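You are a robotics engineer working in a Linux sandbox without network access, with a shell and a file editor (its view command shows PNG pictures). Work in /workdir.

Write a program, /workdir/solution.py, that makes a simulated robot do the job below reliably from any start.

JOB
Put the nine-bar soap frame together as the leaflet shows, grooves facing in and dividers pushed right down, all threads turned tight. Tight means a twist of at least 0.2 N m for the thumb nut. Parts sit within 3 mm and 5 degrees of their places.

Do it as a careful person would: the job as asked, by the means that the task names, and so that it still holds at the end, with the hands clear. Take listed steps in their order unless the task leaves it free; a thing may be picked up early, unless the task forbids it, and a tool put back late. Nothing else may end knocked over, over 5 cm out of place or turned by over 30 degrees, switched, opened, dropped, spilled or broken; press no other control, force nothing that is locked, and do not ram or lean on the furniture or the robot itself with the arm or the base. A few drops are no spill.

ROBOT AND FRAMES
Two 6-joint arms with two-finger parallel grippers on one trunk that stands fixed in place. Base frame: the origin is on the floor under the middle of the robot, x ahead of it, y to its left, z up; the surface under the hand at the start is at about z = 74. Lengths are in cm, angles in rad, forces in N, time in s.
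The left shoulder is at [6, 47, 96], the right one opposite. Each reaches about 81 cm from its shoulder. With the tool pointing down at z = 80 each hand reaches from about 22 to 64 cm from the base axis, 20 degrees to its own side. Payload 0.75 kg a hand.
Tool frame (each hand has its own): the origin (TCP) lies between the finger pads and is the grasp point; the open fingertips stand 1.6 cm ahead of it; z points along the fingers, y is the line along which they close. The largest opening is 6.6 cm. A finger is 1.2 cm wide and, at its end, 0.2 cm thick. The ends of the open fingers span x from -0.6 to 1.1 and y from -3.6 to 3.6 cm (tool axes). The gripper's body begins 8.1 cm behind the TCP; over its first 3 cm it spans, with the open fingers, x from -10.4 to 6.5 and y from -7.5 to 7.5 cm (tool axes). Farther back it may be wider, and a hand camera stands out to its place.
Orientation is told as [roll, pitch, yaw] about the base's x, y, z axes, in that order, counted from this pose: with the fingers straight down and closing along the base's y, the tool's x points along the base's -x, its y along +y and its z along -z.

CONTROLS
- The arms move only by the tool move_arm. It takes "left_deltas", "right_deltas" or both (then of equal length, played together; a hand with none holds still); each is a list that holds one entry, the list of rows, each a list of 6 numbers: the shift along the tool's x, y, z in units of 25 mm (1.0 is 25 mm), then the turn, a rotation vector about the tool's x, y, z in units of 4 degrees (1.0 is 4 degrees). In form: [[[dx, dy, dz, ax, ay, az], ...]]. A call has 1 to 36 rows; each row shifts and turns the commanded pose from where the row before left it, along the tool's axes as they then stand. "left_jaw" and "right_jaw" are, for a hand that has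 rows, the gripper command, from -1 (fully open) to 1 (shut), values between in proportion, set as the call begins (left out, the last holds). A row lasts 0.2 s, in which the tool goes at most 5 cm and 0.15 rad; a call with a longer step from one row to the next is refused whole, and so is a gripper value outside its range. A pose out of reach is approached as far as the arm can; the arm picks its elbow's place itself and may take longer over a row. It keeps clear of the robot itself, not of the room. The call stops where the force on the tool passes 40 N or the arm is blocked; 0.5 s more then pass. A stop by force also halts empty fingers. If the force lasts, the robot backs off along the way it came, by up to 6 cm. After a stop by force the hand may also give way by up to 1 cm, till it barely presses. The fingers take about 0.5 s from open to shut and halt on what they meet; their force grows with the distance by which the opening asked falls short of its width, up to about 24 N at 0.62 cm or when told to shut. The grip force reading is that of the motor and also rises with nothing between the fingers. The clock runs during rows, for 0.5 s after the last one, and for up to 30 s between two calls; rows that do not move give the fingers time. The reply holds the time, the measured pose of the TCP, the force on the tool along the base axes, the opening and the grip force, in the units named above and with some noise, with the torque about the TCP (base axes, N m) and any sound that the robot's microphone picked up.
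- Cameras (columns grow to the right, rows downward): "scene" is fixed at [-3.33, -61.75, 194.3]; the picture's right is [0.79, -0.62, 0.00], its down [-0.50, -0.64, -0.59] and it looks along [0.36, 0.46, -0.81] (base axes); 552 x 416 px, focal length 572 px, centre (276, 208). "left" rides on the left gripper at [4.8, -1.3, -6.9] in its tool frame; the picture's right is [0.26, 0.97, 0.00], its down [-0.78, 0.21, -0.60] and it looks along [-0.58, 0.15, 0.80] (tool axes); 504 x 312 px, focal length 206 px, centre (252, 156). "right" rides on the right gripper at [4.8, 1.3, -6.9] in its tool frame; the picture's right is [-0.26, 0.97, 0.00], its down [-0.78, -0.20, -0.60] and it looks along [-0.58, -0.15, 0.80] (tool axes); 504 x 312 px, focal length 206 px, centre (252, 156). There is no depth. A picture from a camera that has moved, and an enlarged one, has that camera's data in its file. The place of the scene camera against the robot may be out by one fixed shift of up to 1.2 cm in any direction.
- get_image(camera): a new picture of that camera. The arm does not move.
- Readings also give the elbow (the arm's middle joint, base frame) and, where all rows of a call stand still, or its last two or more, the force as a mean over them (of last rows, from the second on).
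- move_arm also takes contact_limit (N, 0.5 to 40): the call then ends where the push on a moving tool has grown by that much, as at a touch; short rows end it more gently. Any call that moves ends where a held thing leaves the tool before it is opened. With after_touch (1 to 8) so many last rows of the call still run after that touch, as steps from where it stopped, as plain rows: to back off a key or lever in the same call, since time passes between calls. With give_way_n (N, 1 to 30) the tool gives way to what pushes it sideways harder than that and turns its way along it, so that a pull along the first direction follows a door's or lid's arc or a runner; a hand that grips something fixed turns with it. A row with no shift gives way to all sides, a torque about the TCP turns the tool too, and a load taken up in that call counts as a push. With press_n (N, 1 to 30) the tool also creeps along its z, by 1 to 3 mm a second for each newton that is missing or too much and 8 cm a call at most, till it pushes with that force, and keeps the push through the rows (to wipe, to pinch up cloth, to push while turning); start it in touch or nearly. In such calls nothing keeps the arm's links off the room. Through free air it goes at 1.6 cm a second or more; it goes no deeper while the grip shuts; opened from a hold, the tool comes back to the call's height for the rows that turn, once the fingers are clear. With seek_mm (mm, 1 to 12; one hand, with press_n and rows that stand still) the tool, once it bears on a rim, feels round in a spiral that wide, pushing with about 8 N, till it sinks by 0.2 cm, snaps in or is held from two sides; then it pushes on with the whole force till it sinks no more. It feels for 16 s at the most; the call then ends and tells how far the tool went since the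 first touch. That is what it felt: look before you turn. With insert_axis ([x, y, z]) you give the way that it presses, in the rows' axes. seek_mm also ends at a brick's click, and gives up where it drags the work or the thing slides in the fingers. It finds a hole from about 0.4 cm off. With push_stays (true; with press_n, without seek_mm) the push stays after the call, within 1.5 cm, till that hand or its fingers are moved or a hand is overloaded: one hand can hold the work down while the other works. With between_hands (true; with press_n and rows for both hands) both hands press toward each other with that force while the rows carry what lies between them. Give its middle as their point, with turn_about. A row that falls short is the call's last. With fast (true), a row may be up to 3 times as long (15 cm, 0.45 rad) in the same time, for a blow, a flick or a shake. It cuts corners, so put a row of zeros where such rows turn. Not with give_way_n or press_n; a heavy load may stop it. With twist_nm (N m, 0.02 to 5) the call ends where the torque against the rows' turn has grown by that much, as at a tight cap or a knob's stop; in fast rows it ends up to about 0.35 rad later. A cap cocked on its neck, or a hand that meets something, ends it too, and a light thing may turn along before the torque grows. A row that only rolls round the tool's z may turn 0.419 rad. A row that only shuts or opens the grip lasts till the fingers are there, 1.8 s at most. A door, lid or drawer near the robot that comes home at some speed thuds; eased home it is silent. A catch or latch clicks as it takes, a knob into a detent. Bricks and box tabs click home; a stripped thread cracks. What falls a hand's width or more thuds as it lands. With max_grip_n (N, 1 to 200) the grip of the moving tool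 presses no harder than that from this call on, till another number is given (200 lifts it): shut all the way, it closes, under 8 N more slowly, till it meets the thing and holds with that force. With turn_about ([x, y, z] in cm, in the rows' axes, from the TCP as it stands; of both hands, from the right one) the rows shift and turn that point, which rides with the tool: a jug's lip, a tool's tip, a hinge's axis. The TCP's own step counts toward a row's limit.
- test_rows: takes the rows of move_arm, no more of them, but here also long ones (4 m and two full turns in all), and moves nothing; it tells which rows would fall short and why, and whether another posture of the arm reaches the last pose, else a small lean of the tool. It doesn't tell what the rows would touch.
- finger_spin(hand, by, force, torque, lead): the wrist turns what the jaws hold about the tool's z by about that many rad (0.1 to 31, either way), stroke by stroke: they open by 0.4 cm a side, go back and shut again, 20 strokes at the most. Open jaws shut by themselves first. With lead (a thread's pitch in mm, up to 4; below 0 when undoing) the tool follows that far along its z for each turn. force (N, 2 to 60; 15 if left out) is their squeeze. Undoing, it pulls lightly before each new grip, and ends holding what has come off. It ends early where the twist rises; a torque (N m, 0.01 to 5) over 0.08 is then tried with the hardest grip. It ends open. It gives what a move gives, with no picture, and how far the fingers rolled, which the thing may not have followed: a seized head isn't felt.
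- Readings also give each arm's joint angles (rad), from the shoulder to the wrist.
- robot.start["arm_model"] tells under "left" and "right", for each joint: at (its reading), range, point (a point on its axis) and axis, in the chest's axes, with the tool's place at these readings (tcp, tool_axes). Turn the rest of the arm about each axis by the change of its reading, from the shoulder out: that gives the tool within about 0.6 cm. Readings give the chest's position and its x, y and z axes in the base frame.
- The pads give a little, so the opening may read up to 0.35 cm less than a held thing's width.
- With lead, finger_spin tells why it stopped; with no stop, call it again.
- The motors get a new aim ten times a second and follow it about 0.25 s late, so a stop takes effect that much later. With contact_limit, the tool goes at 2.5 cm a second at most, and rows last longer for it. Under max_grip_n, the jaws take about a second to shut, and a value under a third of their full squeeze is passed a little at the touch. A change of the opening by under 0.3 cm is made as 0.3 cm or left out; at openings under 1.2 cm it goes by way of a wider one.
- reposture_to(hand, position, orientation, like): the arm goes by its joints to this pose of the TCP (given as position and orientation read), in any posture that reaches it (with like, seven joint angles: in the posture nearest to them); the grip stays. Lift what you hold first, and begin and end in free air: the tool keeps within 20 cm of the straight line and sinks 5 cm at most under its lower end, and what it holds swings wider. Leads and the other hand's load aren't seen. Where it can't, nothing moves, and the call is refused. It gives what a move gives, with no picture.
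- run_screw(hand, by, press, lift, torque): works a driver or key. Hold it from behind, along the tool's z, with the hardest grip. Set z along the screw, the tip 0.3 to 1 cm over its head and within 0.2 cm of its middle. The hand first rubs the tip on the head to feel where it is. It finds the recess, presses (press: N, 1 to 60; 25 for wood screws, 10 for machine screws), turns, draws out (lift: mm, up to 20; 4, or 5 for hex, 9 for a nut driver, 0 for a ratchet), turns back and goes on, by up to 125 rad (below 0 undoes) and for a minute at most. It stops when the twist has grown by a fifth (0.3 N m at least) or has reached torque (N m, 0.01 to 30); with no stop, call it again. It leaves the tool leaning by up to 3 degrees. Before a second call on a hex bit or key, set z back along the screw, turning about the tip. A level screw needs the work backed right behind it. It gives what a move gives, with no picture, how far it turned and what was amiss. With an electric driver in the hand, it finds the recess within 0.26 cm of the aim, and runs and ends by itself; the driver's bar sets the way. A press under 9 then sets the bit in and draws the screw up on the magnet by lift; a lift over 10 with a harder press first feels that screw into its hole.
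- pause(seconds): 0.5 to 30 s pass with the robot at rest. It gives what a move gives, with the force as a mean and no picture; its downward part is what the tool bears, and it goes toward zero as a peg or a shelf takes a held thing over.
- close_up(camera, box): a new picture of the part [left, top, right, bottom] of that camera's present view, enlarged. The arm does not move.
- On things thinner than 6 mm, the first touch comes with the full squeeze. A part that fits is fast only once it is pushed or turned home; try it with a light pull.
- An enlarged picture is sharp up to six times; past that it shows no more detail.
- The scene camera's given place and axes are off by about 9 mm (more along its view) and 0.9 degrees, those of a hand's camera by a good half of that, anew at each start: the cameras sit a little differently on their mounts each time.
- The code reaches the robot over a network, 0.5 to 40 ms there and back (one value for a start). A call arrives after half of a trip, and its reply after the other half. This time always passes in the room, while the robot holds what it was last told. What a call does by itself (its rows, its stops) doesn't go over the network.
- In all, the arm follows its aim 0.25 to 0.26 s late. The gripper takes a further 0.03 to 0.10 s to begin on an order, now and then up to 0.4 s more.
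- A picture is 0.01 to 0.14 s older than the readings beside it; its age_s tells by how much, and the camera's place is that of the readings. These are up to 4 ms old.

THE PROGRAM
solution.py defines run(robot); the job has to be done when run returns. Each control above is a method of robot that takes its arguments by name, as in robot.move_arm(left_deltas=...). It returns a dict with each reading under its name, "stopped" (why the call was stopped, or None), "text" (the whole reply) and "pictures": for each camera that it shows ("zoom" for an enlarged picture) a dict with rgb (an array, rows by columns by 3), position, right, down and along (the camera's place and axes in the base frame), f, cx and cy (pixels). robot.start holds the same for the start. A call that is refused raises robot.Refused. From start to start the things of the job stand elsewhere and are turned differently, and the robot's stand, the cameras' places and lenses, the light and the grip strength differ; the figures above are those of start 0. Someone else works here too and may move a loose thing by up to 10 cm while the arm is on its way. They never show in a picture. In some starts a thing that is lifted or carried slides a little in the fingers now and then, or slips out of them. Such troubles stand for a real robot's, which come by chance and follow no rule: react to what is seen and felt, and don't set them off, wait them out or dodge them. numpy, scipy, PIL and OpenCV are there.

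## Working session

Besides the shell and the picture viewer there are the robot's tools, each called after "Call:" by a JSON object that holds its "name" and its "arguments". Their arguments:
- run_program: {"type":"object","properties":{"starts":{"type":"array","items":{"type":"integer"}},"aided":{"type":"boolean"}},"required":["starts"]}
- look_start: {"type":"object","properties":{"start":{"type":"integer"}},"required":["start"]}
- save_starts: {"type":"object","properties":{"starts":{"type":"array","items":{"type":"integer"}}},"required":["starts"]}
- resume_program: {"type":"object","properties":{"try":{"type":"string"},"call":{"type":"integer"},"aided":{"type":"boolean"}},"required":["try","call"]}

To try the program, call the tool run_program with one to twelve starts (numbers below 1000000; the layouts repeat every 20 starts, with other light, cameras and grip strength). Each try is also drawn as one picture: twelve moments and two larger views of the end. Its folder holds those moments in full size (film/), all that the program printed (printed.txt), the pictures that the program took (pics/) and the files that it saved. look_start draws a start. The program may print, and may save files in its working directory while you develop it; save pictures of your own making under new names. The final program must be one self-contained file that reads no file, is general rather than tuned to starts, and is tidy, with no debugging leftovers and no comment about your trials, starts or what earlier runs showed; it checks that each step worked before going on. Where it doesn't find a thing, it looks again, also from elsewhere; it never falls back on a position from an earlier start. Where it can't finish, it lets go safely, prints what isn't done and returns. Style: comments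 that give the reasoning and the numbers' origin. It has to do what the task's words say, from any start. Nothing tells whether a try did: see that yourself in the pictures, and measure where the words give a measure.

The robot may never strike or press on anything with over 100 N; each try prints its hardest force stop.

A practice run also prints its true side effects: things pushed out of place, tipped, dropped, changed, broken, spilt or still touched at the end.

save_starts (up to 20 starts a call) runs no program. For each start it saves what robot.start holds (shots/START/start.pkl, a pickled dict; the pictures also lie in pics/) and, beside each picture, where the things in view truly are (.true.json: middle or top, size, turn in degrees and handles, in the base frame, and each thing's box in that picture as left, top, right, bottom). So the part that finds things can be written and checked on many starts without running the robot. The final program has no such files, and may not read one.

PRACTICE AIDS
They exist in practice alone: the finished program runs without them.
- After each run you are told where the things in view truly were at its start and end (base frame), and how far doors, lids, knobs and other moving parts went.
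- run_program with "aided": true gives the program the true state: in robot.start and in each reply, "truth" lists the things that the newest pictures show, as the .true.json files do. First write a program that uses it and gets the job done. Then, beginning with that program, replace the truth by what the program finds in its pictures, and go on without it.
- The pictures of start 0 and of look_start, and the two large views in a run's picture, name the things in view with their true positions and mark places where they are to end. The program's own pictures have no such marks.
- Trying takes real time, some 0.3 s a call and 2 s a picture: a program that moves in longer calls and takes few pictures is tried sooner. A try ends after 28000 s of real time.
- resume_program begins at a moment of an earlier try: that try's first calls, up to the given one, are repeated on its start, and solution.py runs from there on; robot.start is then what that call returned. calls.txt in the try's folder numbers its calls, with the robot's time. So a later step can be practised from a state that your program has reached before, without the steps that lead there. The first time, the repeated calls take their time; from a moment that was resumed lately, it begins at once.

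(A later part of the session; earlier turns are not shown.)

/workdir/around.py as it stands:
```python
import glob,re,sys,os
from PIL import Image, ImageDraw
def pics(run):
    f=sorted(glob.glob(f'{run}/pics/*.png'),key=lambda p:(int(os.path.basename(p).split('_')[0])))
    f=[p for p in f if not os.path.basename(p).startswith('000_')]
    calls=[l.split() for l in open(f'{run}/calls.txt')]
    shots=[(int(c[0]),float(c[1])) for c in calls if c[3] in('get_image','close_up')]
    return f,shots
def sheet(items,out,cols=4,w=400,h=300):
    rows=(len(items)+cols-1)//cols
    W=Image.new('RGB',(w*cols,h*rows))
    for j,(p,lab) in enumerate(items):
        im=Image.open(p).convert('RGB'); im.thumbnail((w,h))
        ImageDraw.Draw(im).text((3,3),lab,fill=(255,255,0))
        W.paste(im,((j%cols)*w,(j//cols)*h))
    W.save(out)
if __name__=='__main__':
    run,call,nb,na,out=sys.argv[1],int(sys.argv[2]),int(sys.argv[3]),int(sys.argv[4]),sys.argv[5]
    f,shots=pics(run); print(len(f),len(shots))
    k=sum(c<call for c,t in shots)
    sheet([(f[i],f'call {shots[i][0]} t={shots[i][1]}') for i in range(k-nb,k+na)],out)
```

View /tmp/nuts.png

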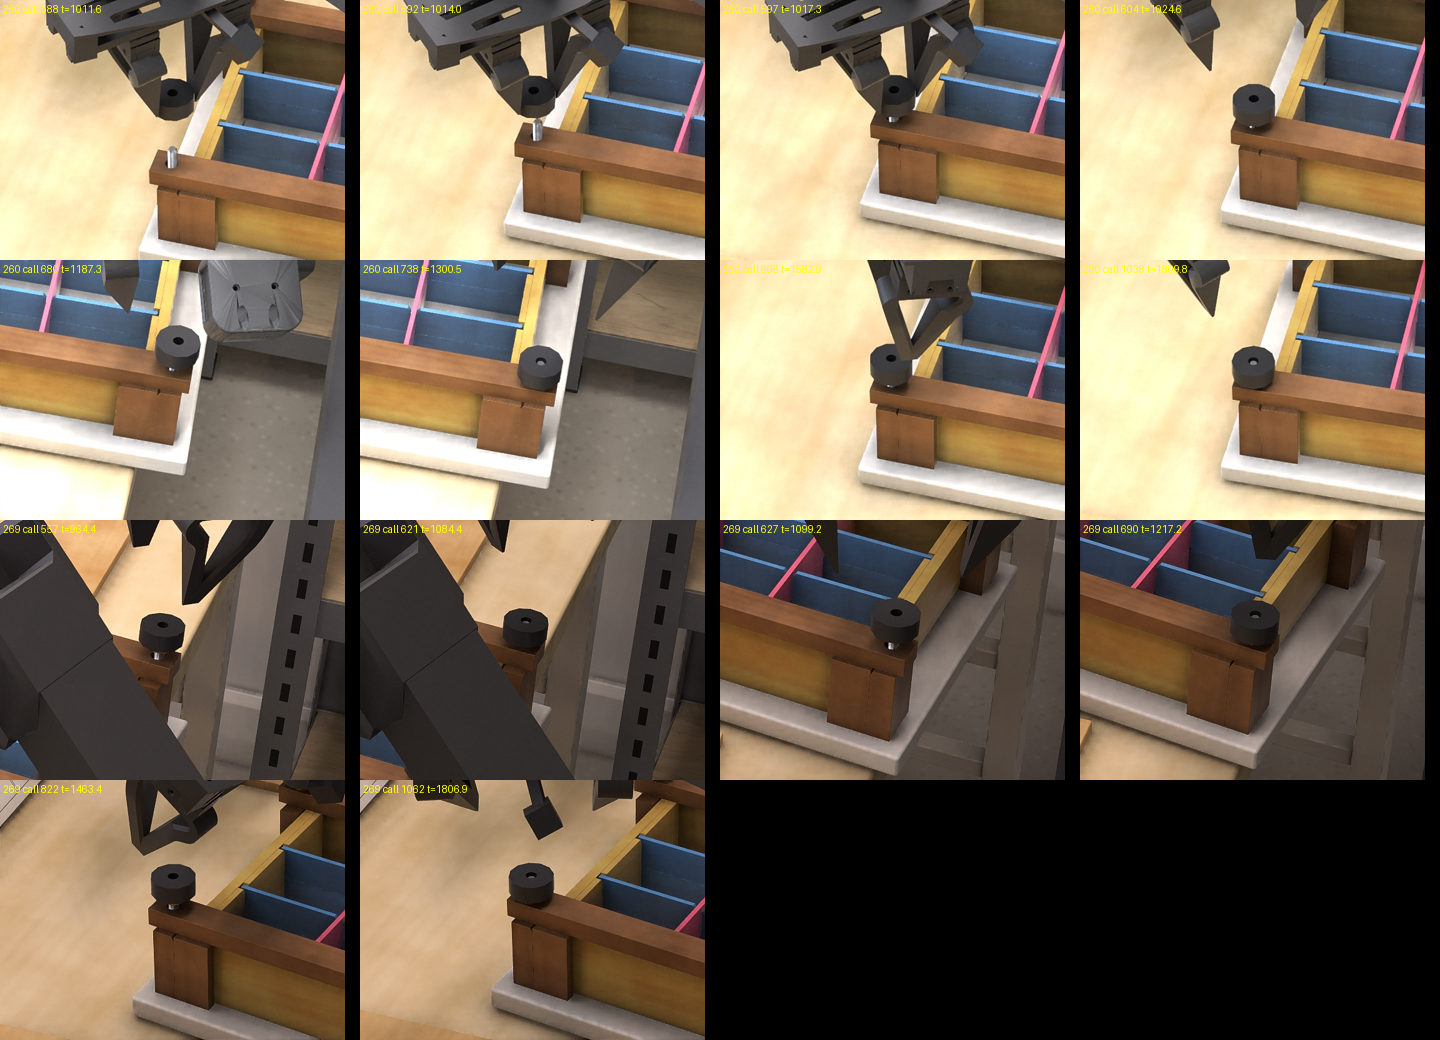

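View /tmp/side.png

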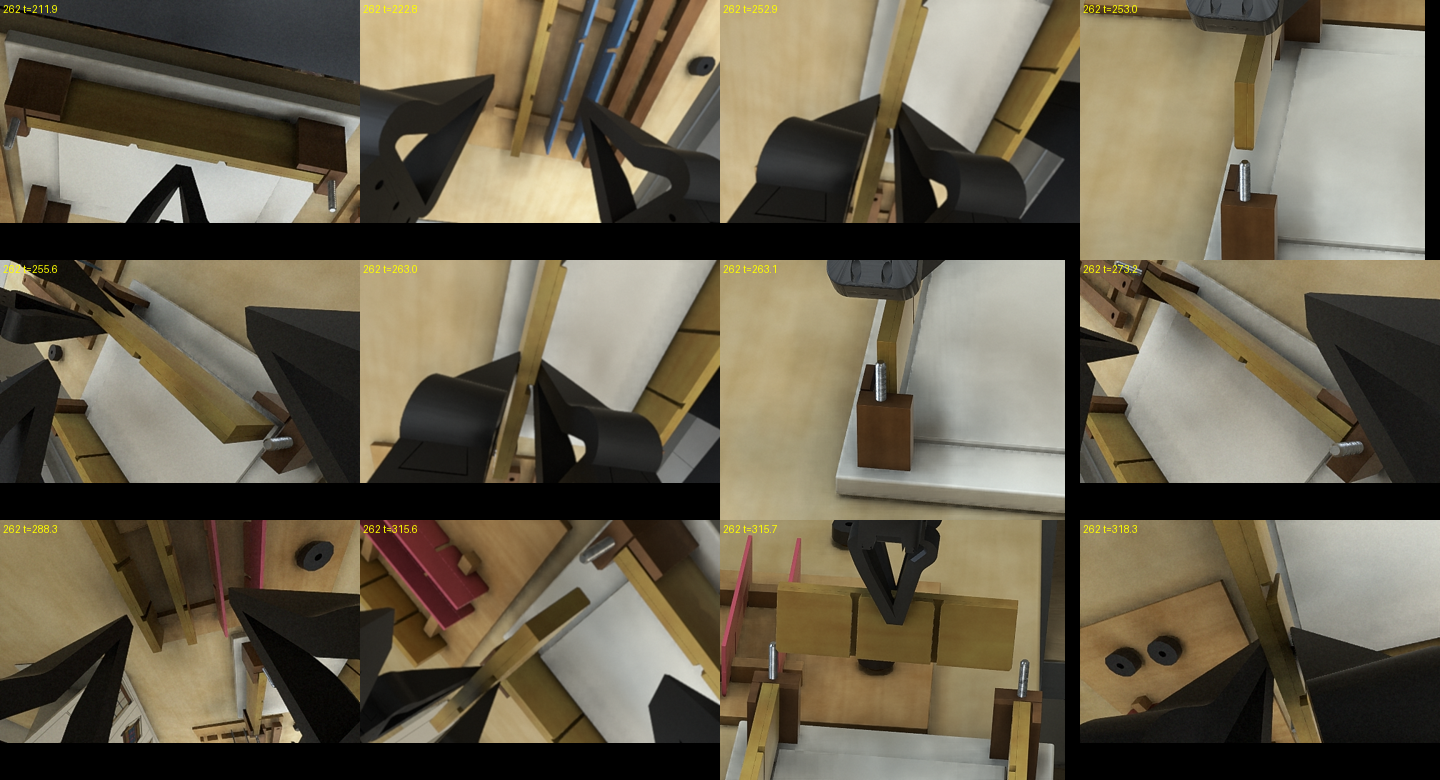

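```bash
cd /workdir && python3 - <<'E'
from around import pics,sheet
items=[]
for s,ts in ((260,(1187.0,1582.6)),(269,(1463.0,))):
    f,shots=pics(f'runs/039_start{s}')
    for T in ts:
        k=max(i for i in range(len(f)) if shots[i][1]<T-1)
        for i in (k-3,k-2,k-1,k): items.append((f[i],f'{s} call {shots[i][0]} t={shots[i][1]}'))
sheet(items,'/tmp/nuts2.png',4,380,250)
E
python3 -m pyflakes solution.py 2>&1 | head; grep -n -E "open\(|pickle|truth|imwrite|\.save|print\(" solution.py
```

```text
python3.13: No module named pyflakes
690:        states, P = self.saved()
1018:        outline, lightest, before = copy.copy(own[-1]), np.max([view.rgb for view in own], axis=0), self.belief.saved()
1215:        before = self.belief.saved()
1416:                before = self.belief.saved()
1428:        before = self.belief.saved()
1441:        state = self.belief.saved()
1476:        group, start, before = self.with_load(fixture), fixture.T, self.belief.saved()
1486:            trials.append((hits.sum() / (count.sum() + 10), self.belief.saved()))
1871:        base, before = self.base, self.belief.saved()
1877:            return self.fit(views, list(slacks)), slacks, self.belief.saved()
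1942:            before = self.belief.saved()
2779:        print(f'Not done: {", ".join(job.undone())}. Last trouble: {trouble}.')
2781:        print('The frame is together and all nuts are tight.')
```

View /tmp/nuts2.png

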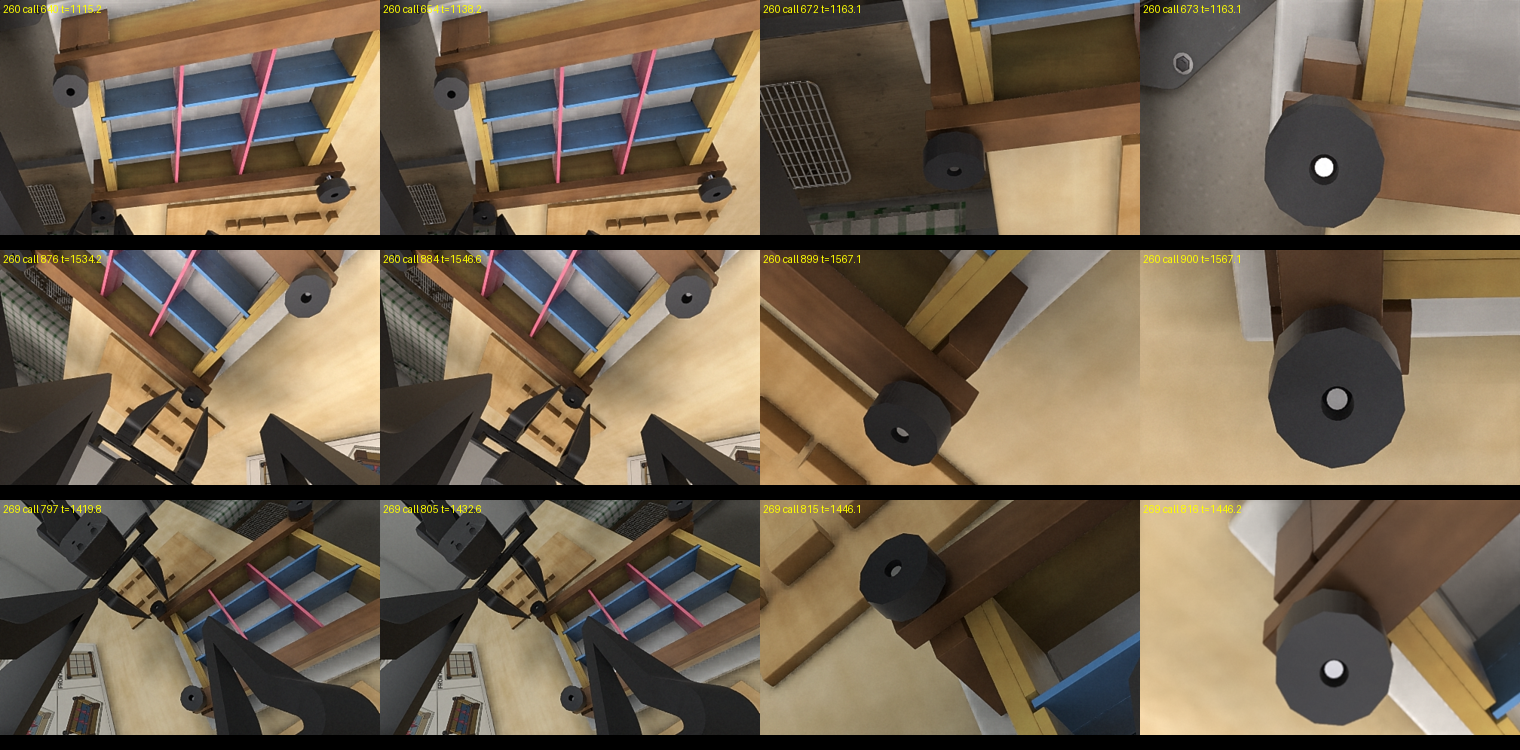

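Call:
{"name": "run_program", "arguments": {"starts": [284,286,288,291,294,295,296,298]}}

```text
start 284: the program ran to its end; ended at 1607 s after 885 calls; force stops 0; side effects: none; picture: runs/040_start284/film.png
truly, at the start (base frame, cm): frame base middle [46.6, 3.4, 78.4], turned -177.0 degrees; frame side middle [49.5, 30.3, 77.1], turned -91.0 degrees; frame side middle [53.9, 30.3, 77.1], turned -91.0 degrees; frame end middle [48.8, -22.5, 77.1], turned -90.0 degrees; frame end middle [53.2, -22.5, 77.1], turned -90.0 degrees; long divider middle [41.9, 30.5, 76.9], turned -91.0 degrees; long divider middle [45.5, 30.4, 76.9], turned -91.0 degrees; cross divider middle [41.2, -22.5, 76.9], turned -90.0 degrees; cross divider middle [44.8, -22.5, 76.9], turned -90.0 degrees; clamp bar middle [37.7, 30.5, 76.2], turned -91.0 degrees; clamp bar middle [29.2, 35.0, 75.0], turned 81.0 degrees; thumb nut middle [27.3, -6.8, 74.8], turned -19.0 degrees; thumb nut middle [34.7, -20.1, 75.6], turned 90.0 degrees; thumb nut middle [34.7, -24.9, 75.6], turned 90.0 degrees; thumb nut middle [41.9, -35.8, 74.8], turned 25.0 degrees; long parts rack middle [43.9, 30.4, 75.1], turned -91.0 degrees
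truly, at the end (base frame, cm): frame base middle [35.5, 1.6, 78.4], turned 180.0 degrees; frame side middle [35.6, 9.7, 77.9], turned 0.0 degrees; frame side middle [35.5, -6.5, 77.9], turned 180.0 degrees; frame end middle [46.0, 1.6, 77.9], turned -90.0 degrees; frame end middle [25.1, 1.7, 77.9], turned 90.0 degrees; long divider middle [35.6, 4.2, 78.1], turned 0.0 degrees; long divider middle [35.6, -0.9, 78.1], turned 0.0 degrees; cross divider middle [32.2, 1.7, 78.1], turned -90.0 degrees; cross divider middle [38.9, 1.7, 78.1], turned -90.0 degrees; clamp bar middle [35.6, 9.6, 80.8], turned 0.0 degrees; clamp bar middle [35.5, -6.5, 80.8], turned 179.0 degrees; thumb nut middle [23.8, 9.8, 82.2], turned 119.0 degrees; thumb nut middle [23.7, -6.3, 82.2], turned 31.0 degrees; thumb nut middle [47.3, -6.5, 82.2], turned -147.0 degrees; thumb nut middle [47.4, 9.6, 82.2], turned 23.0 degrees; long parts rack middle [43.9, 30.4, 75.1], turned -91.0 degrees
The frame is together and all nuts are tight.

start 286: the program ran to its end; ended at 1637 s after 928 calls; force stops 0; side effects: none; picture: runs/040_start286/film.png
truly, at the start (base frame, cm): frame base middle [51.2, -0.5, 78.4], turned -90.0 degrees; frame side middle [53.5, 29.7, 77.1], turned -86.0 degrees; frame side middle [57.9, 30.0, 77.1], turned -86.0 degrees; frame end middle [53.8, -27.5, 77.1], turned -90.0 degrees; frame end middle [58.2, -27.5, 77.1], turned -90.0 degrees; long divider middle [46.0, 29.2, 76.9], turned -86.0 degrees; long divider middle [49.5, 29.4, 76.9], turned -86.0 degrees; cross divider middle [46.2, -27.5, 76.9], turned -90.0 degrees; cross divider middle [49.8, -27.5, 76.9], turned -90.0 degrees; clamp bar middle [41.8, 28.9, 76.2], turned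 -86.0 degrees; clamp bar middle [33.2, 20.6, 74.6], turned -86.0 degrees; thumb nut middle [37.1, -17.9, 75.6], turned -119.0 degrees; thumb nut middle [39.7, -25.1, 75.6], turned 90.0 degrees; thumb nut middle [39.7, -29.9, 75.6], turned 90.0 degrees; thumb nut middle [32.5, -32.8, 74.8], turned -67.0 degrees; short parts rack middle [48.2, -27.5, 75.1], turned -90.0 degrees
truly, at the end (base frame, cm): frame base middle [37.8, -2.9, 78.4], turned -89.0 degrees; frame side middle [45.9, -2.7, 77.9], turned -89.0 degrees; frame side middle [29.7, -3.0, 77.9], turned 91.0 degrees; frame end middle [38.1, -13.3, 77.9], turned -179.0 degrees; frame end middle [37.6, 7.6, 77.9], turned 1.0 degrees; long divider middle [35.3, -2.9, 78.1], turned -89.0 degrees; long divider middle [40.4, -2.8, 78.1], turned -89.0 degrees; cross divider middle [37.9, -6.2, 78.1], turned -178.0 degrees; cross divider middle [37.8, 0.5, 78.1], turned -179.0 degrees; clamp bar middle [45.9, -2.7, 80.8], turned 91.0 degrees; clamp bar middle [29.8, -3.1, 80.8], turned -89.0 degrees; thumb nut middle [45.6, 9.1, 82.2], turned 146.0 degrees; thumb nut middle [29.5, 8.7, 82.2], turned 29.0 degrees; thumb nut middle [46.1, -14.5, 82.2], turned 16.0 degrees; thumb nut middle [30.0, -14.9, 82.2], turned -154.0 degrees; long parts rack middle [47.9, 29.3, 75.1], turned -86.0 degrees
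truly, parts that move: microwave door turns from 0 (shut) to 100 (open) degrees: 0 at the start, 0 to 0 on the way, 0 at the end
The frame is together and all nuts are tight.

start 288: the program ran to its end; ended at 1841 s after 1050 calls; force stops 0; side effects: none; picture: runs/040_start288/film.png
truly, at the start (base frame, cm): frame base middle [48.4, -12.0, 78.4], turned 11.0 degrees; frame side middle [48.9, 18.8, 77.1], turned -106.0 degrees; frame side middle [53.1, 17.5, 77.1], turned -106.0 degrees; frame end middle [48.8, -37.5, 77.1], turned -90.0 degrees; frame end middle [53.2, -37.5, 77.1], turned -90.0 degrees; long divider middle [41.6, 20.9, 76.9], turned -106.0 degrees; long divider middle [45.0, 19.9, 76.9], turned -106.0 degrees; cross divider middle [41.2, -37.5, 76.9], turned -90.0 degrees; cross divider middle [44.8, -37.5, 76.9], turned -90.0 degrees; clamp bar middle [37.5, 22.1, 76.2], turned -106.0 degrees; clamp bar middle [33.7, 23.2, 76.2], turned -106.0 degrees; thumb nut middle [29.5, -20.0, 74.8], turned 147.0 degrees; thumb nut middle [34.7, -35.1, 75.6], turned 90.0 degrees; thumb nut middle [34.7, -39.9, 75.6], turned 90.0 degrees; thumb nut middle [36.3, -53.1, 74.8], turned -89.0 degrees; long parts rack middle [43.5, 20.3, 75.1], turned -106.0 degrees
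truly, at the end (base frame, cm): frame base middle [37.2, -6.1, 78.4], turned -9.0 degrees; frame side middle [36.0, -14.1, 77.9], turned 171.0 degrees; frame side middle [38.5, 1.9, 77.9], turned -9.0 degrees; frame end middle [47.5, -7.7, 77.9], turned -99.0 degrees; frame end middle [26.9, -4.5, 77.9], turned 81.0 degrees; long divider middle [37.6, -3.6, 78.1], turned 171.0 degrees; long divider middle [36.9, -8.6, 78.1], turned 171.0 degrees; cross divider middle [33.9, -5.5, 78.1], turned -99.0 degrees; cross divider middle [40.5, -6.6, 78.1], turned -99.0 degrees; clamp bar middle [38.5, 1.8, 80.8], turned -9.0 degrees; clamp bar middle [36.1, -14.0, 80.8], turned -9.0 degrees; thumb nut middle [50.1, 0.1, 82.2], turned -29.0 degrees; thumb nut middle [24.3, -12.2, 82.2], turned 63.0 degrees; thumb nut middle [26.8, 3.7, 82.2], turned -112.0 degrees; short parts rack middle [43.0, -37.5, 75.1], turned -90.0 degrees; long parts rack middle [44.3, 20.1, 75.1], turned -106.0 degrees
The frame is together and all nuts are tight.

start 291: the program ran to its end; ended at 1650 s after 942 calls; force stops 0; side effects: none; picture: runs/040_start291/film.png
truly, at the start (base frame, cm): frame base middle [50.3, -1.6, 78.4], turned -89.0 degrees; frame side middle [53.1, 28.7, 77.1], turned -94.0 degrees; frame side middle [57.5, 28.4, 77.1], turned -94.0 degrees; frame end middle [53.8, -27.5, 77.1], turned -90.0 degrees; frame end middle [58.2, -27.5, 77.1], turned -90.0 degrees; long divider middle [45.5, 29.3, 76.9], turned -94.0 degrees; long divider middle [49.1, 29.0, 76.9], turned -94.0 degrees; cross divider middle [46.2, -27.5, 76.9], turned -90.0 degrees; cross divider middle [49.8, -27.5, 76.9], turned -90.0 degrees; clamp bar middle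 [41.3, 29.6, 76.2], turned -94.0 degrees; clamp bar middle [32.0, 28.5, 75.0], turned 77.0 degrees; thumb nut middle [32.8, -2.1, 74.8], turned 63.0 degrees; thumb nut middle [39.7, -25.1, 75.6], turned 90.0 degrees; thumb nut middle [39.7, -29.9, 75.6], turned 90.0 degrees; thumb nut middle [41.6, -44.7, 74.8], turned 90.0 degrees; short parts rack middle [48.2, -27.5, 75.1], turned -90.0 degrees
truly, at the end (base frame, cm): frame base middle [37.2, -2.8, 78.4], turned -91.0 degrees; frame side middle [45.3, -2.9, 77.9], turned -91.0 degrees; frame side middle [29.2, -2.6, 77.9], turned 89.0 degrees; frame end middle [37.1, -13.3, 77.9], turned 179.0 degrees; frame end middle [37.5, 7.7, 77.9], turned -1.0 degrees; long divider middle [34.7, -2.8, 78.1], turned -91.0 degrees; long divider middle [39.8, -2.9, 78.1], turned -91.0 degrees; cross divider middle [37.2, -6.1, 78.1], turned 179.0 degrees; cross divider middle [37.4, 0.6, 78.1], turned 179.0 degrees; clamp bar middle [29.3, -2.7, 80.8], turned -91.0 degrees; clamp bar middle [45.4, -2.9, 80.8], turned -91.0 degrees; thumb nut middle [45.0, -14.8, 82.2], turned 143.0 degrees; thumb nut middle [29.4, 9.2, 82.2], turned 58.0 degrees; thumb nut middle [45.5, 8.8, 82.2], turned -55.0 degrees; thumb nut middle [28.9, -14.4, 82.2], turned 38.0 degrees; long parts rack middle [47.5, 29.2, 75.1], turned -94.0 degrees
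The frame is together and all nuts are tight.

start 294: the program ran to its end; ended at 1550 s after 888 calls; force stops 0; side effects: none; picture: runs/040_start294/film.png
truly, at the start (base frame, cm): frame base middle [50.7, 4.8, 78.4], turned -91.0 degrees; frame side middle [53.0, 34.2, 77.1], turned -91.0 degrees; frame side middle [57.4, 34.2, 77.1], turned -91.0 degrees; frame end middle [53.8, -22.5, 77.1], turned -90.0 degrees; frame end middle [58.2, -22.5, 77.1], turned -90.0 degrees; long divider middle [45.4, 34.4, 76.9], turned -91.0 degrees; long divider middle [49.0, 34.3, 76.9], turned -91.0 degrees; cross divider middle [46.2, -22.5, 76.9], turned -90.0 degrees; cross divider middle [49.8, -22.5, 76.9], turned -90.0 degrees; clamp bar middle [41.2, 34.5, 76.2], turned -91.0 degrees; clamp bar middle [37.2, 34.6, 76.2], turned -91.0 degrees; thumb nut middle [36.0, -31.8, 75.6], turned -29.0 degrees; thumb nut middle [39.7, -20.1, 75.6], turned 90.0 degrees; thumb nut middle [39.7, -24.9, 75.6], turned 90.0 degrees; thumb nut middle [34.2, -25.1, 75.0], turned -165.0 degrees; long parts rack middle [47.4, 34.4, 75.1], turned -91.0 degrees
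truly, at the end (base frame, cm): frame base middle [39.4, 3.1, 78.4], turned -84.0 degrees; frame side middle [47.4, 3.9, 77.9], turned -84.0 degrees; frame side middle [31.4, 2.2, 77.9], turned 96.0 degrees; frame end middle [40.6, -7.3, 77.9], turned -174.0 degrees; frame end middle [38.3, 13.4, 77.9], turned 7.0 degrees; long divider middle [36.9, 2.8, 78.1], turned -84.0 degrees; long divider middle [42.0, 3.3, 78.1], turned -84.0 degrees; cross divider middle [39.8, -0.3, 78.1], turned -174.0 degrees; cross divider middle [39.0, 6.4, 78.1], turned -174.0 degrees; clamp bar middle [47.5, 4.0, 80.8], turned 96.0 degrees; clamp bar middle [31.5, 2.1, 80.8], turned -84.0 degrees; thumb nut middle [32.7, -9.6, 82.2], turned -74.0 degrees; thumb nut middle [48.7, -7.8, 82.2], turned 0.0 degrees; thumb nut middle [30.1, 13.9, 82.2], turned -140.0 degrees; thumb nut middle [46.1, 15.7, 82.2], turned 93.0 degrees; long parts rack middle [47.4, 34.4, 75.1], turned -91.0 degrees
The frame is together and all nuts are tight.

start 295: the program ran to its end; ended at 1513 s after 855 calls; force stops 0; side effects: none; picture: runs/040_start295/film.png
truly, at the start (base frame, cm): frame base middle [51.2, -0.5, 78.4], turned -90.0 degrees; frame side middle [53.8, 29.5, 77.1], turned -90.0 degrees; frame side middle [58.2, 29.5, 77.1], turned -90.0 degrees; frame end middle [53.8, -27.5, 77.1], turned -90.0 degrees; frame end middle [58.2, -27.5, 77.1], turned -90.0 degrees; long divider middle [46.2, 29.5, 76.9], turned -90.0 degrees; long divider middle [49.8, 29.5, 76.9], turned -90.0 degrees; cross divider middle [46.2, -27.5, 76.9], turned -90.0 degrees; cross divider middle [49.8, -27.5, 76.9], turned -90.0 degrees; clamp bar middle [42.0, 29.5,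 76.2], turned -90.0 degrees; clamp bar middle [33.9, 17.4, 75.5], turned -104.0 degrees; thumb nut middle [32.1, -39.4, 74.8], turned 153.0 degrees; thumb nut middle [39.7, -25.1, 75.6], turned 90.0 degrees; thumb nut middle [39.7, -29.9, 75.6], turned 90.0 degrees; thumb nut middle [42.2, -47.7, 74.8], turned -145.0 degrees; short parts rack middle [48.2, -27.5, 75.1], turned -90.0 degrees
truly, at the end (base frame, cm): frame base middle [37.9, -2.7, 78.4], turned -91.0 degrees; frame side middle [46.0, -2.8, 77.9], turned -91.0 degrees; frame side middle [29.9, -2.6, 77.9], turned 89.0 degrees; frame end middle [37.8, -13.2, 77.9], turned 179.0 degrees; frame end middle [38.1, 7.7, 77.9], turned -1.0 degrees; long divider middle [35.4, -2.7, 78.1], turned -91.0 degrees; long divider middle [40.5, -2.7, 78.1], turned 89.0 degrees; cross divider middle [37.9, -6.1, 78.1], turned 179.0 degrees; cross divider middle [38.0, 0.6, 78.1], turned 179.0 degrees; clamp bar middle [46.0, -2.9, 80.8], turned 89.0 degrees; clamp bar middle [29.9, -2.7, 80.8], turned -91.0 degrees; thumb nut middle [45.7, -14.7, 82.2], turned 108.0 degrees; thumb nut middle [30.0, 9.2, 82.2], turned 79.0 degrees; thumb nut middle [29.6, -14.4, 82.2], turned 42.0 degrees; thumb nut middle [46.1, 8.9, 82.2], turned -136.0 degrees; long parts rack middle [48.2, 29.5, 75.1], turned -90.0 degrees
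The frame is together and all nuts are tight.

start 296: the program ran to its end; ended at 1655 s after 902 calls; force stops 0; side effects: none; picture: runs/040_start296/film.png
truly, at the start (base frame, cm): frame base middle [55.1, -1.9, 78.4], turned -89.0 degrees; frame side middle [53.7, 29.4, 77.1], turned -93.0 degrees; frame side middle [58.1, 29.1, 77.1], turned -93.0 degrees; frame end middle [53.8, -27.5, 77.1], turned -90.0 degrees; frame end middle [58.2, -27.5, 77.1], turned -90.0 degrees; long divider middle [46.2, 29.8, 76.9], turned -93.0 degrees; long divider middle [49.8, 29.6, 76.9], turned -93.0 degrees; cross divider middle [46.2, -27.5, 76.9], turned -90.0 degrees; cross divider middle [49.8, -27.5, 76.9], turned -90.0 degrees; clamp bar middle [42.0, 30.1, 76.2], turned -93.0 degrees; clamp bar middle [38.0, 30.3, 76.2], turned -93.0 degrees; thumb nut middle [33.9, -28.9, 74.8], turned -44.0 degrees; thumb nut middle [39.7, -25.1, 75.6], turned 90.0 degrees; thumb nut middle [39.7, -29.9, 75.6], turned 90.0 degrees; thumb nut middle [30.5, 4.3, 74.8], turned 36.0 degrees; short parts rack middle [48.2, -27.5, 75.1], turned -90.0 degrees
truly, at the end (base frame, cm): frame base middle [37.7, -2.8, 78.4], turned -89.0 degrees; frame side middle [45.8, -2.6, 77.9], turned -89.0 degrees; frame side middle [29.7, -2.9, 77.9], turned 91.0 degrees; frame end middle [38.0, -13.2, 77.9], turned -179.0 degrees; frame end middle [37.6, 7.7, 77.9], turned 1.0 degrees; long divider middle [35.2, -2.9, 78.1], turned 91.0 degrees; long divider middle [40.3, -2.7, 78.1], turned 91.0 degrees; cross divider middle [37.8, -6.1, 78.1], turned -179.0 degrees; cross divider middle [37.7, 0.6, 78.1], turned -179.0 degrees; clamp bar middle [45.8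, -2.7, 80.8], turned 91.0 degrees; clamp bar middle [29.7, -3.0, 80.8], turned -89.0 degrees; thumb nut middle [45.5, 9.2, 82.2], turned 148.0 degrees; thumb nut middle [46.0, -14.4, 82.2], turned 2.0 degrees; thumb nut middle [29.9, -14.7, 82.2], turned 49.0 degrees; thumb nut middle [29.4, 8.9, 82.2], turned -34.0 degrees; long parts rack middle [48.5, 29.7, 75.1], turned -93.0 degrees
truly, parts that move: microwave door turns from 0 (shut) to 100 (open) degrees: 0 at the start, 0 to 0 on the way, 0 at the end
The frame is together and all nuts are tight.

start 298: the program ran to its end; ended at 1785 s after 988 calls; force stops 0; side effects: none; picture: runs/040_start298/film.png
truly, at the start (base frame, cm): frame base middle [47.6, -12.2, 78.4], turned -6.0 degrees; frame side middle [48.4, 21.9, 77.1], turned -92.0 degrees; frame side middle [52.8, 21.8, 77.1], turned -92.0 degrees; frame end middle [48.8, -37.5, 77.1], turned -90.0 degrees; frame end middle [53.2, -37.5, 77.1], turned -90.0 degrees; long divider middle [40.8, 22.1, 76.9], turned -92.0 degrees; long divider middle [44.4, 22.0, 76.9], turned -92.0 degrees; cross divider middle [41.2, -37.5, 76.9], turned -90.0 degrees; cross divider middle [44.8, -37.5, 76.9], turned -90.0 degrees; clamp bar middle [36.6, 22.2, 76.2], turned -92.0 degrees; clamp bar middle [32.4, 18.3, 76.2], turned 92.0 degrees; thumb nut middle [30.7, -54.9, 74.8], turned 74.0 degrees; thumb nut middle [34.7, -35.1, 75.6], turned 90.0 degrees; thumb nut middle [34.7, -39.9, 75.6], turned 90.0 degrees; thumb nut middle [26.5, -47.0, 74.8], turned -23.0 degrees; long parts rack middle [42.8, 22.0, 75.1], turned -92.0 degrees
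truly, at the end (base frame, cm): frame base middle [34.7, -3.5, 78.4], turned -1.0 degrees; frame side middle [34.9, 4.5, 77.9], turned -1.0 degrees; frame side middle [34.6, -11.6, 77.9], turned 179.0 degrees; frame end middle [45.2, -3.6, 77.9], turned -91.0 degrees; frame end middle [24.3, -3.4, 77.9], turned 89.0 degrees; long divider middle [34.8, -1.0, 78.1], turned -1.0 degrees; long divider middle [34.7, -6.1, 78.1], turned 180.0 degrees; cross divider middle [31.4, -3.5, 78.1], turned -91.0 degrees; cross divider middle [38.1, -3.6, 78.1], turned -91.0 degrees; clamp bar middle [34.7, -11.6, 80.8], turned -1.0 degrees; clamp bar middle [34.9, 4.5, 80.8], turned 179.0 degrees; thumb nut middle [46.6, 4.4, 82.2], turned 118.0 degrees; thumb nut middle [46.4, -11.7, 82.2], turned 46.0 degrees; thumb nut middle [22.8, -11.4, 82.2], turned 64.0 degrees; thumb nut middle [23.0, 4.7, 82.2], turned -119.0 degrees; short parts rack middle [43.1, -37.5, 75.1], turned -90.0 degrees
The frame is together and all nuts are tight.
```

```bash
cd /workdir && cmp solution.py old/final_039.py && echo unchanged; for d in runs/040_*; do echo "$d: $(grep pause $d/calls.txt | awk '{printf "%s@%ss ",$1,$2}')"; done; python3 - <<'E'
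from around import pics,sheet
f,shots=pics('runs/040_start288')
t=[x[1] for x in shots]
idx=[i for i in range(1,len(t)) if t[i]-t[i-1]<0.3 and t[i]>t[-1]-760 and (i==len(t)-1 or t[i+1]-t[i]>0.5)]
print([(shots[i][0],t[i]) for i in idx])
items=[]
for i in idx[-8:]:
    items+=[(f[j],f'288 call {shots[j][0]} t={t[j]}') for j in (i-1,i)]
sheet(items,'/tmp/n288.png',4,360,240)
E
```

```text
unchanged
runs/040_start284: 883@1594.2s 
runs/040_start286: 482@786.0s 925@1623.7s 
runs/040_start288: 71@149.9s 384@687.8s 1048@1829.1s 
runs/040_start291: 420@689.0s 939@1635.3s 
runs/040_start294: 886@1538.5s 
runs/040_start295: 852@1499.7s 
runs/040_start296: 197@370.7s 899@1641.2s 
runs/040_start298: 128@264.5s 986@1777.1s 
[(621, 1071.9), (628, 1079.7), (633, 1092.4), (694, 1208.2), (701, 1233.7), (764, 1351.7), (770, 1368.1), (833, 1485.5), (838, 1503.2), (1047, 1826.6)]
```

View /tmp/n288.png

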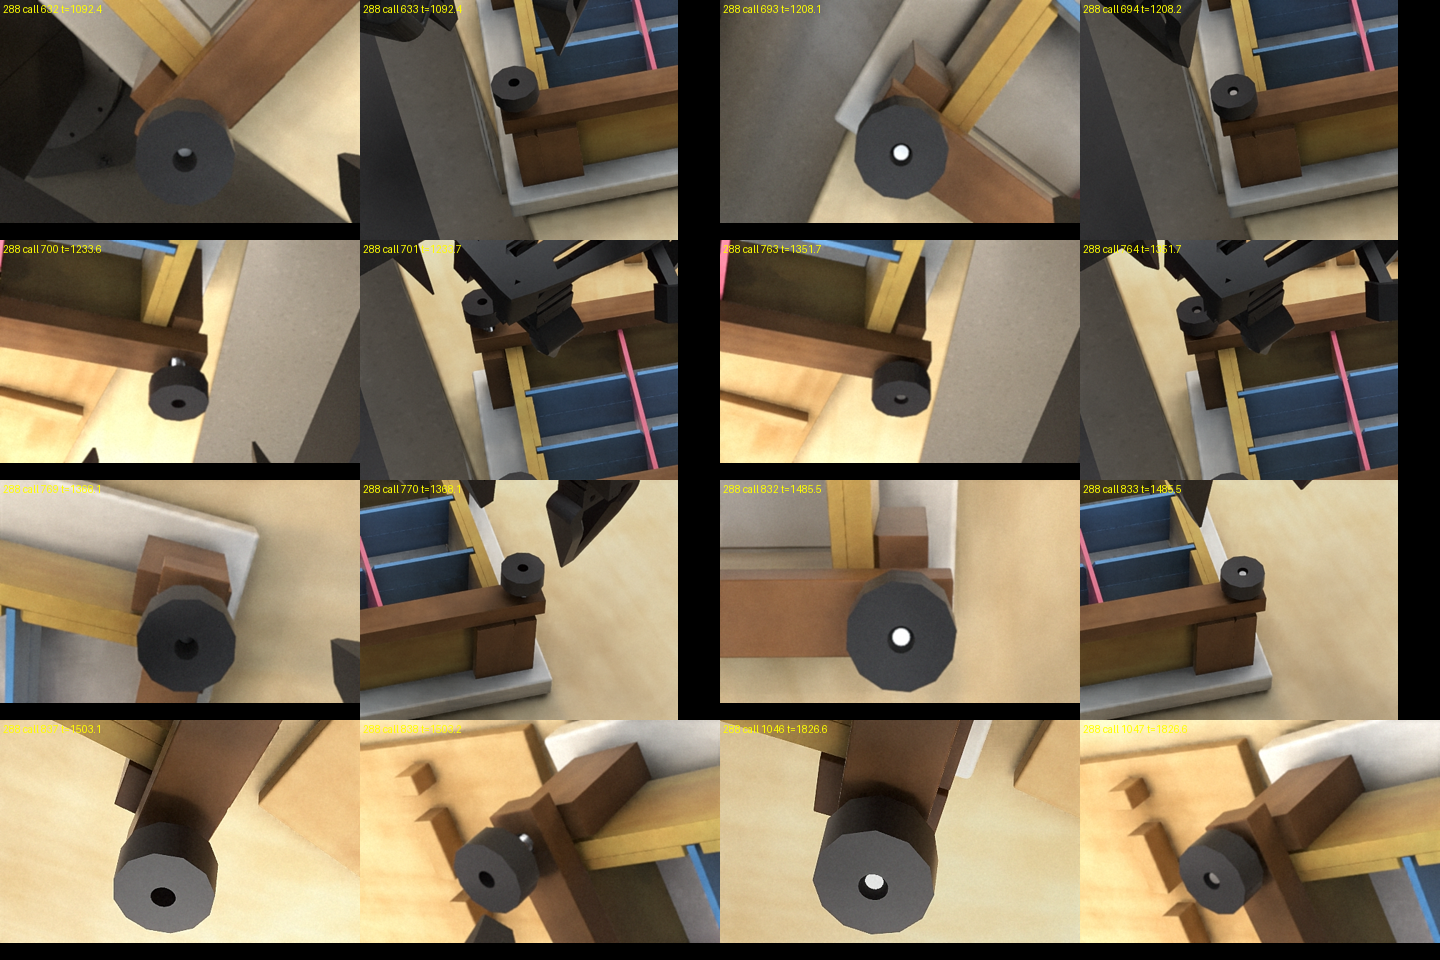

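```bash
cd /workdir && python3 - <<'E'
from around import pics,sheet
ev=[(286,482),(288,71),(288,384),(291,420),(296,197),(298,128)]
for n,part in enumerate((ev[:3],ev[3:])):
    items=[]
    for s,c in part:
        run=f'runs/040_start{s}'
        f,shots=pics(run)
        k=sum(cc<c for cc,t in shots)
        items+=[(f[i],f'{s} call {shots[i][0]} t={shots[i][1]} (pause {c})') for i in range(k-4,k+6)]
        calls=[l.split() for l in open(f'{run}/calls.txt')]
        print(s,' '.join(f'{x[0]}:{x[3][:5]}@{x[1]}' for x in calls[c-9:c+3]))
    sheet(items,f'/tmp/ev{n}.png',5,320,215)
E
```

```text
286 474:close@769.7 475:close@769.8 476:close@769.8 477:move_@780.4 478:get_i@780.4 479:move_@782.7 480:get_i@782.8 481:close@784.3 482:pause@786.0 483:move_@787.4 484:move_@788.7 485:move_@790.6
288 63:move_@137.2 64:get_i@137.3 65:move_@138.9 66:move_@140.8 67:move_@142.1 68:move_@143.6 69:move_@145.5 70:move_@148.4 71:pause@149.9 72:move_@154.3 73:get_i@154.3 74:move_@158.3
288 376:move_@672.1 377:move_@674.0 378:move_@675.8 379:close@675.8 380:close@675.8 381:close@675.8 382:move_@685.5 383:get_i@685.6 384:pause@687.8 385:move_@689.0 386:move_@690.4 387:move_@691.7
291 412:move_@684.1 413:close@684.1 414:close@684.1 415:close@684.2 416:move_@686.6 417:close@686.6 418:close@686.7 419:close@686.7 420:pause@689.0 421:move_@691.5 422:move_@710.1 423:move_@712.3
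296 189:get_i@357.5 190:move_@359.2 191:move_@361.2 192:move_@362.5 193:move_@363.9 194:move_@365.2 195:move_@366.7 196:move_@369.1 197:pause@370.7 198:move_@372.0 199:move_@373.3 200:move_@375.3
298 120:move_@253.3 121:get_i@253.3 122:move_@255.5 123:get_i@255.5 124:move_@257.1 125:move_@258.8 126:move_@260.4 127:move_@262.9 128:pause@264.5 129:move_@265.8 130:move_@267.2 131:move_@269.1
```

View /tmp/ev0.png

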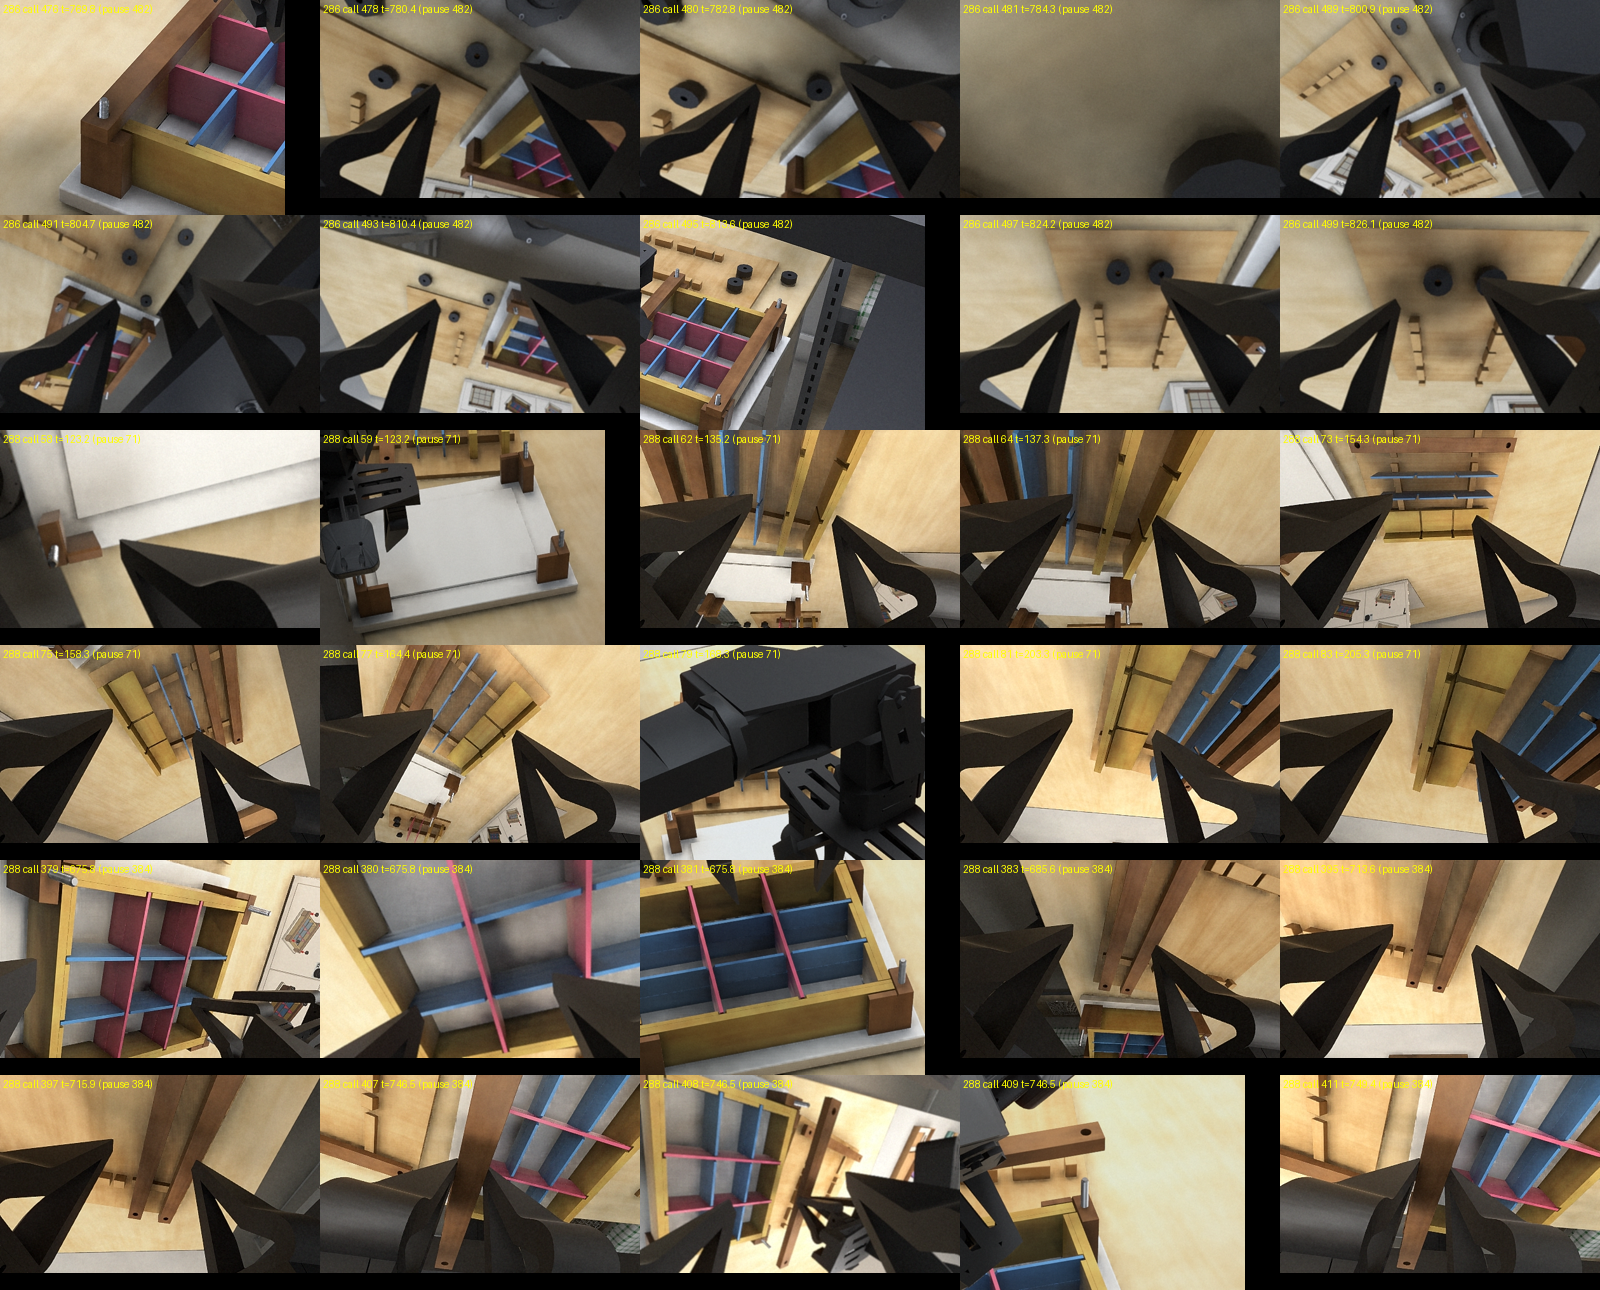

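View /tmp/ev1.png

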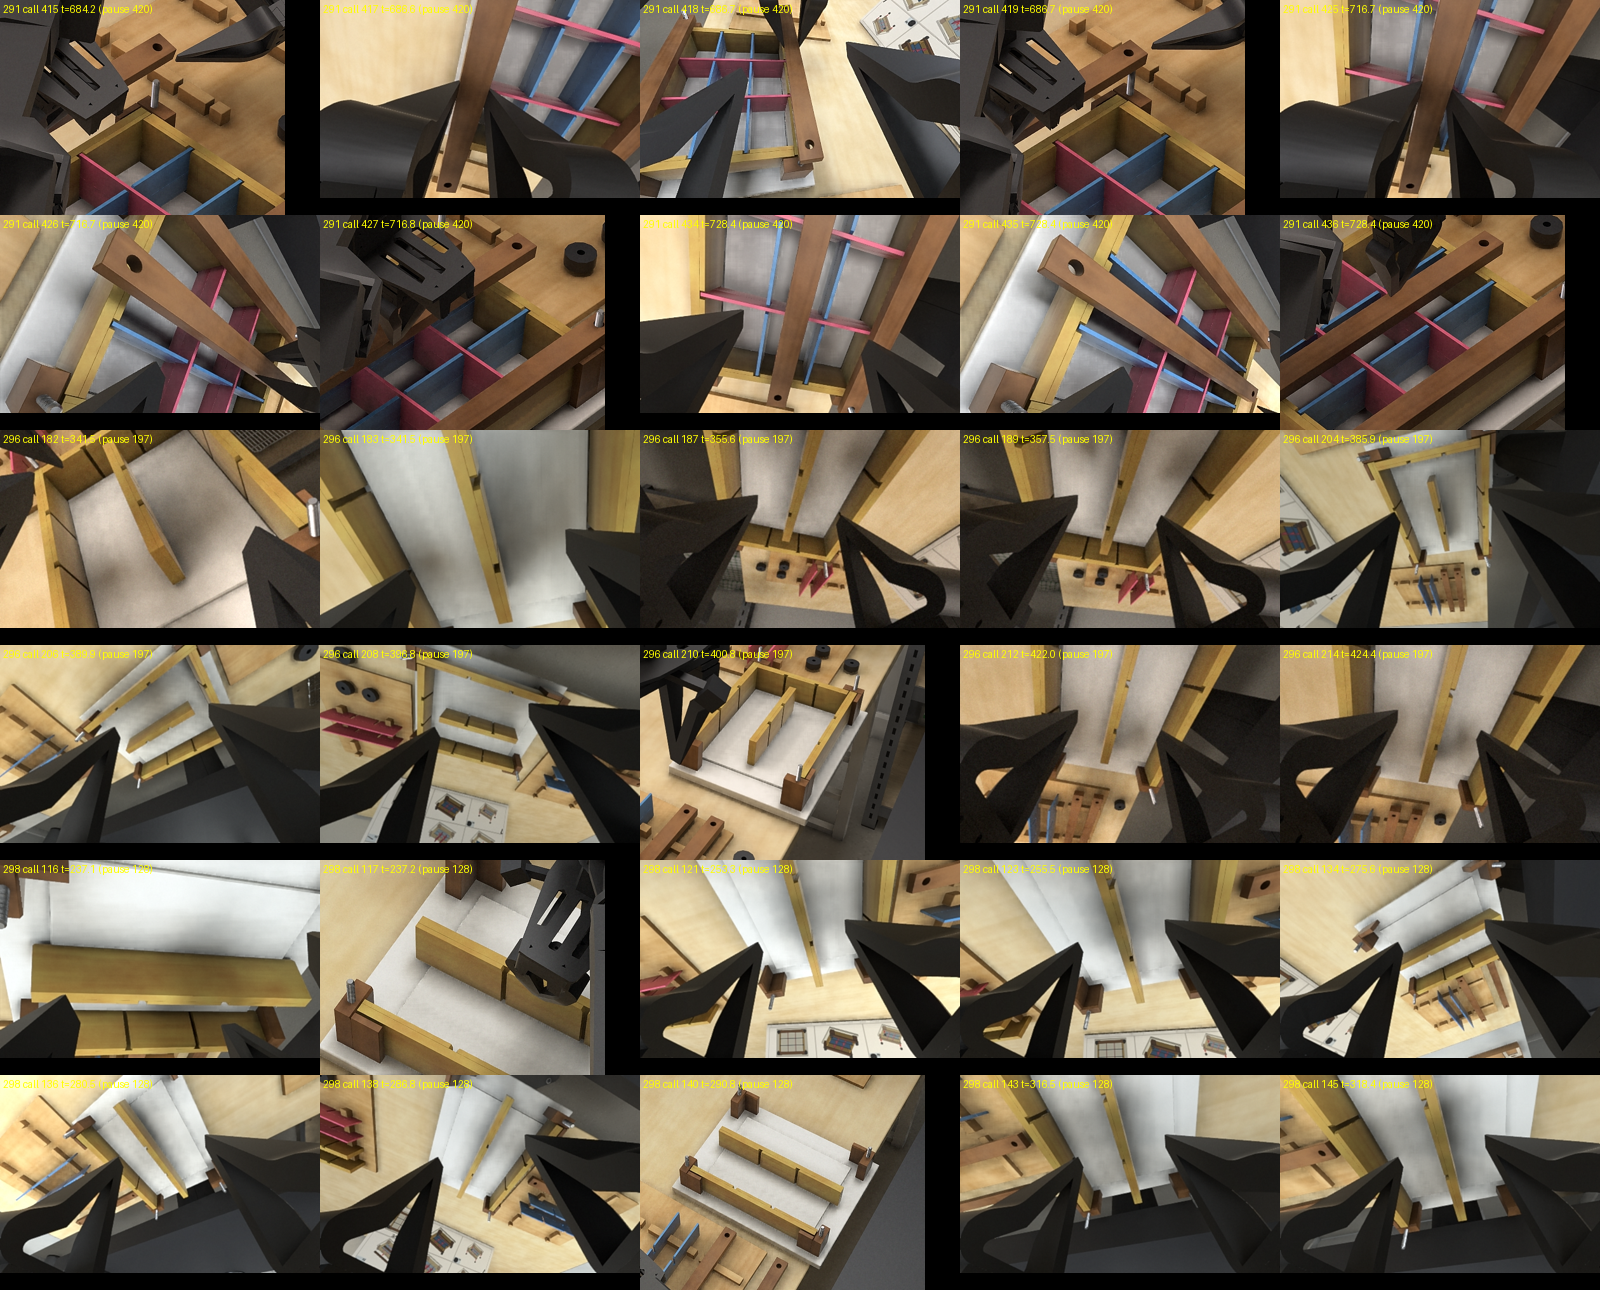

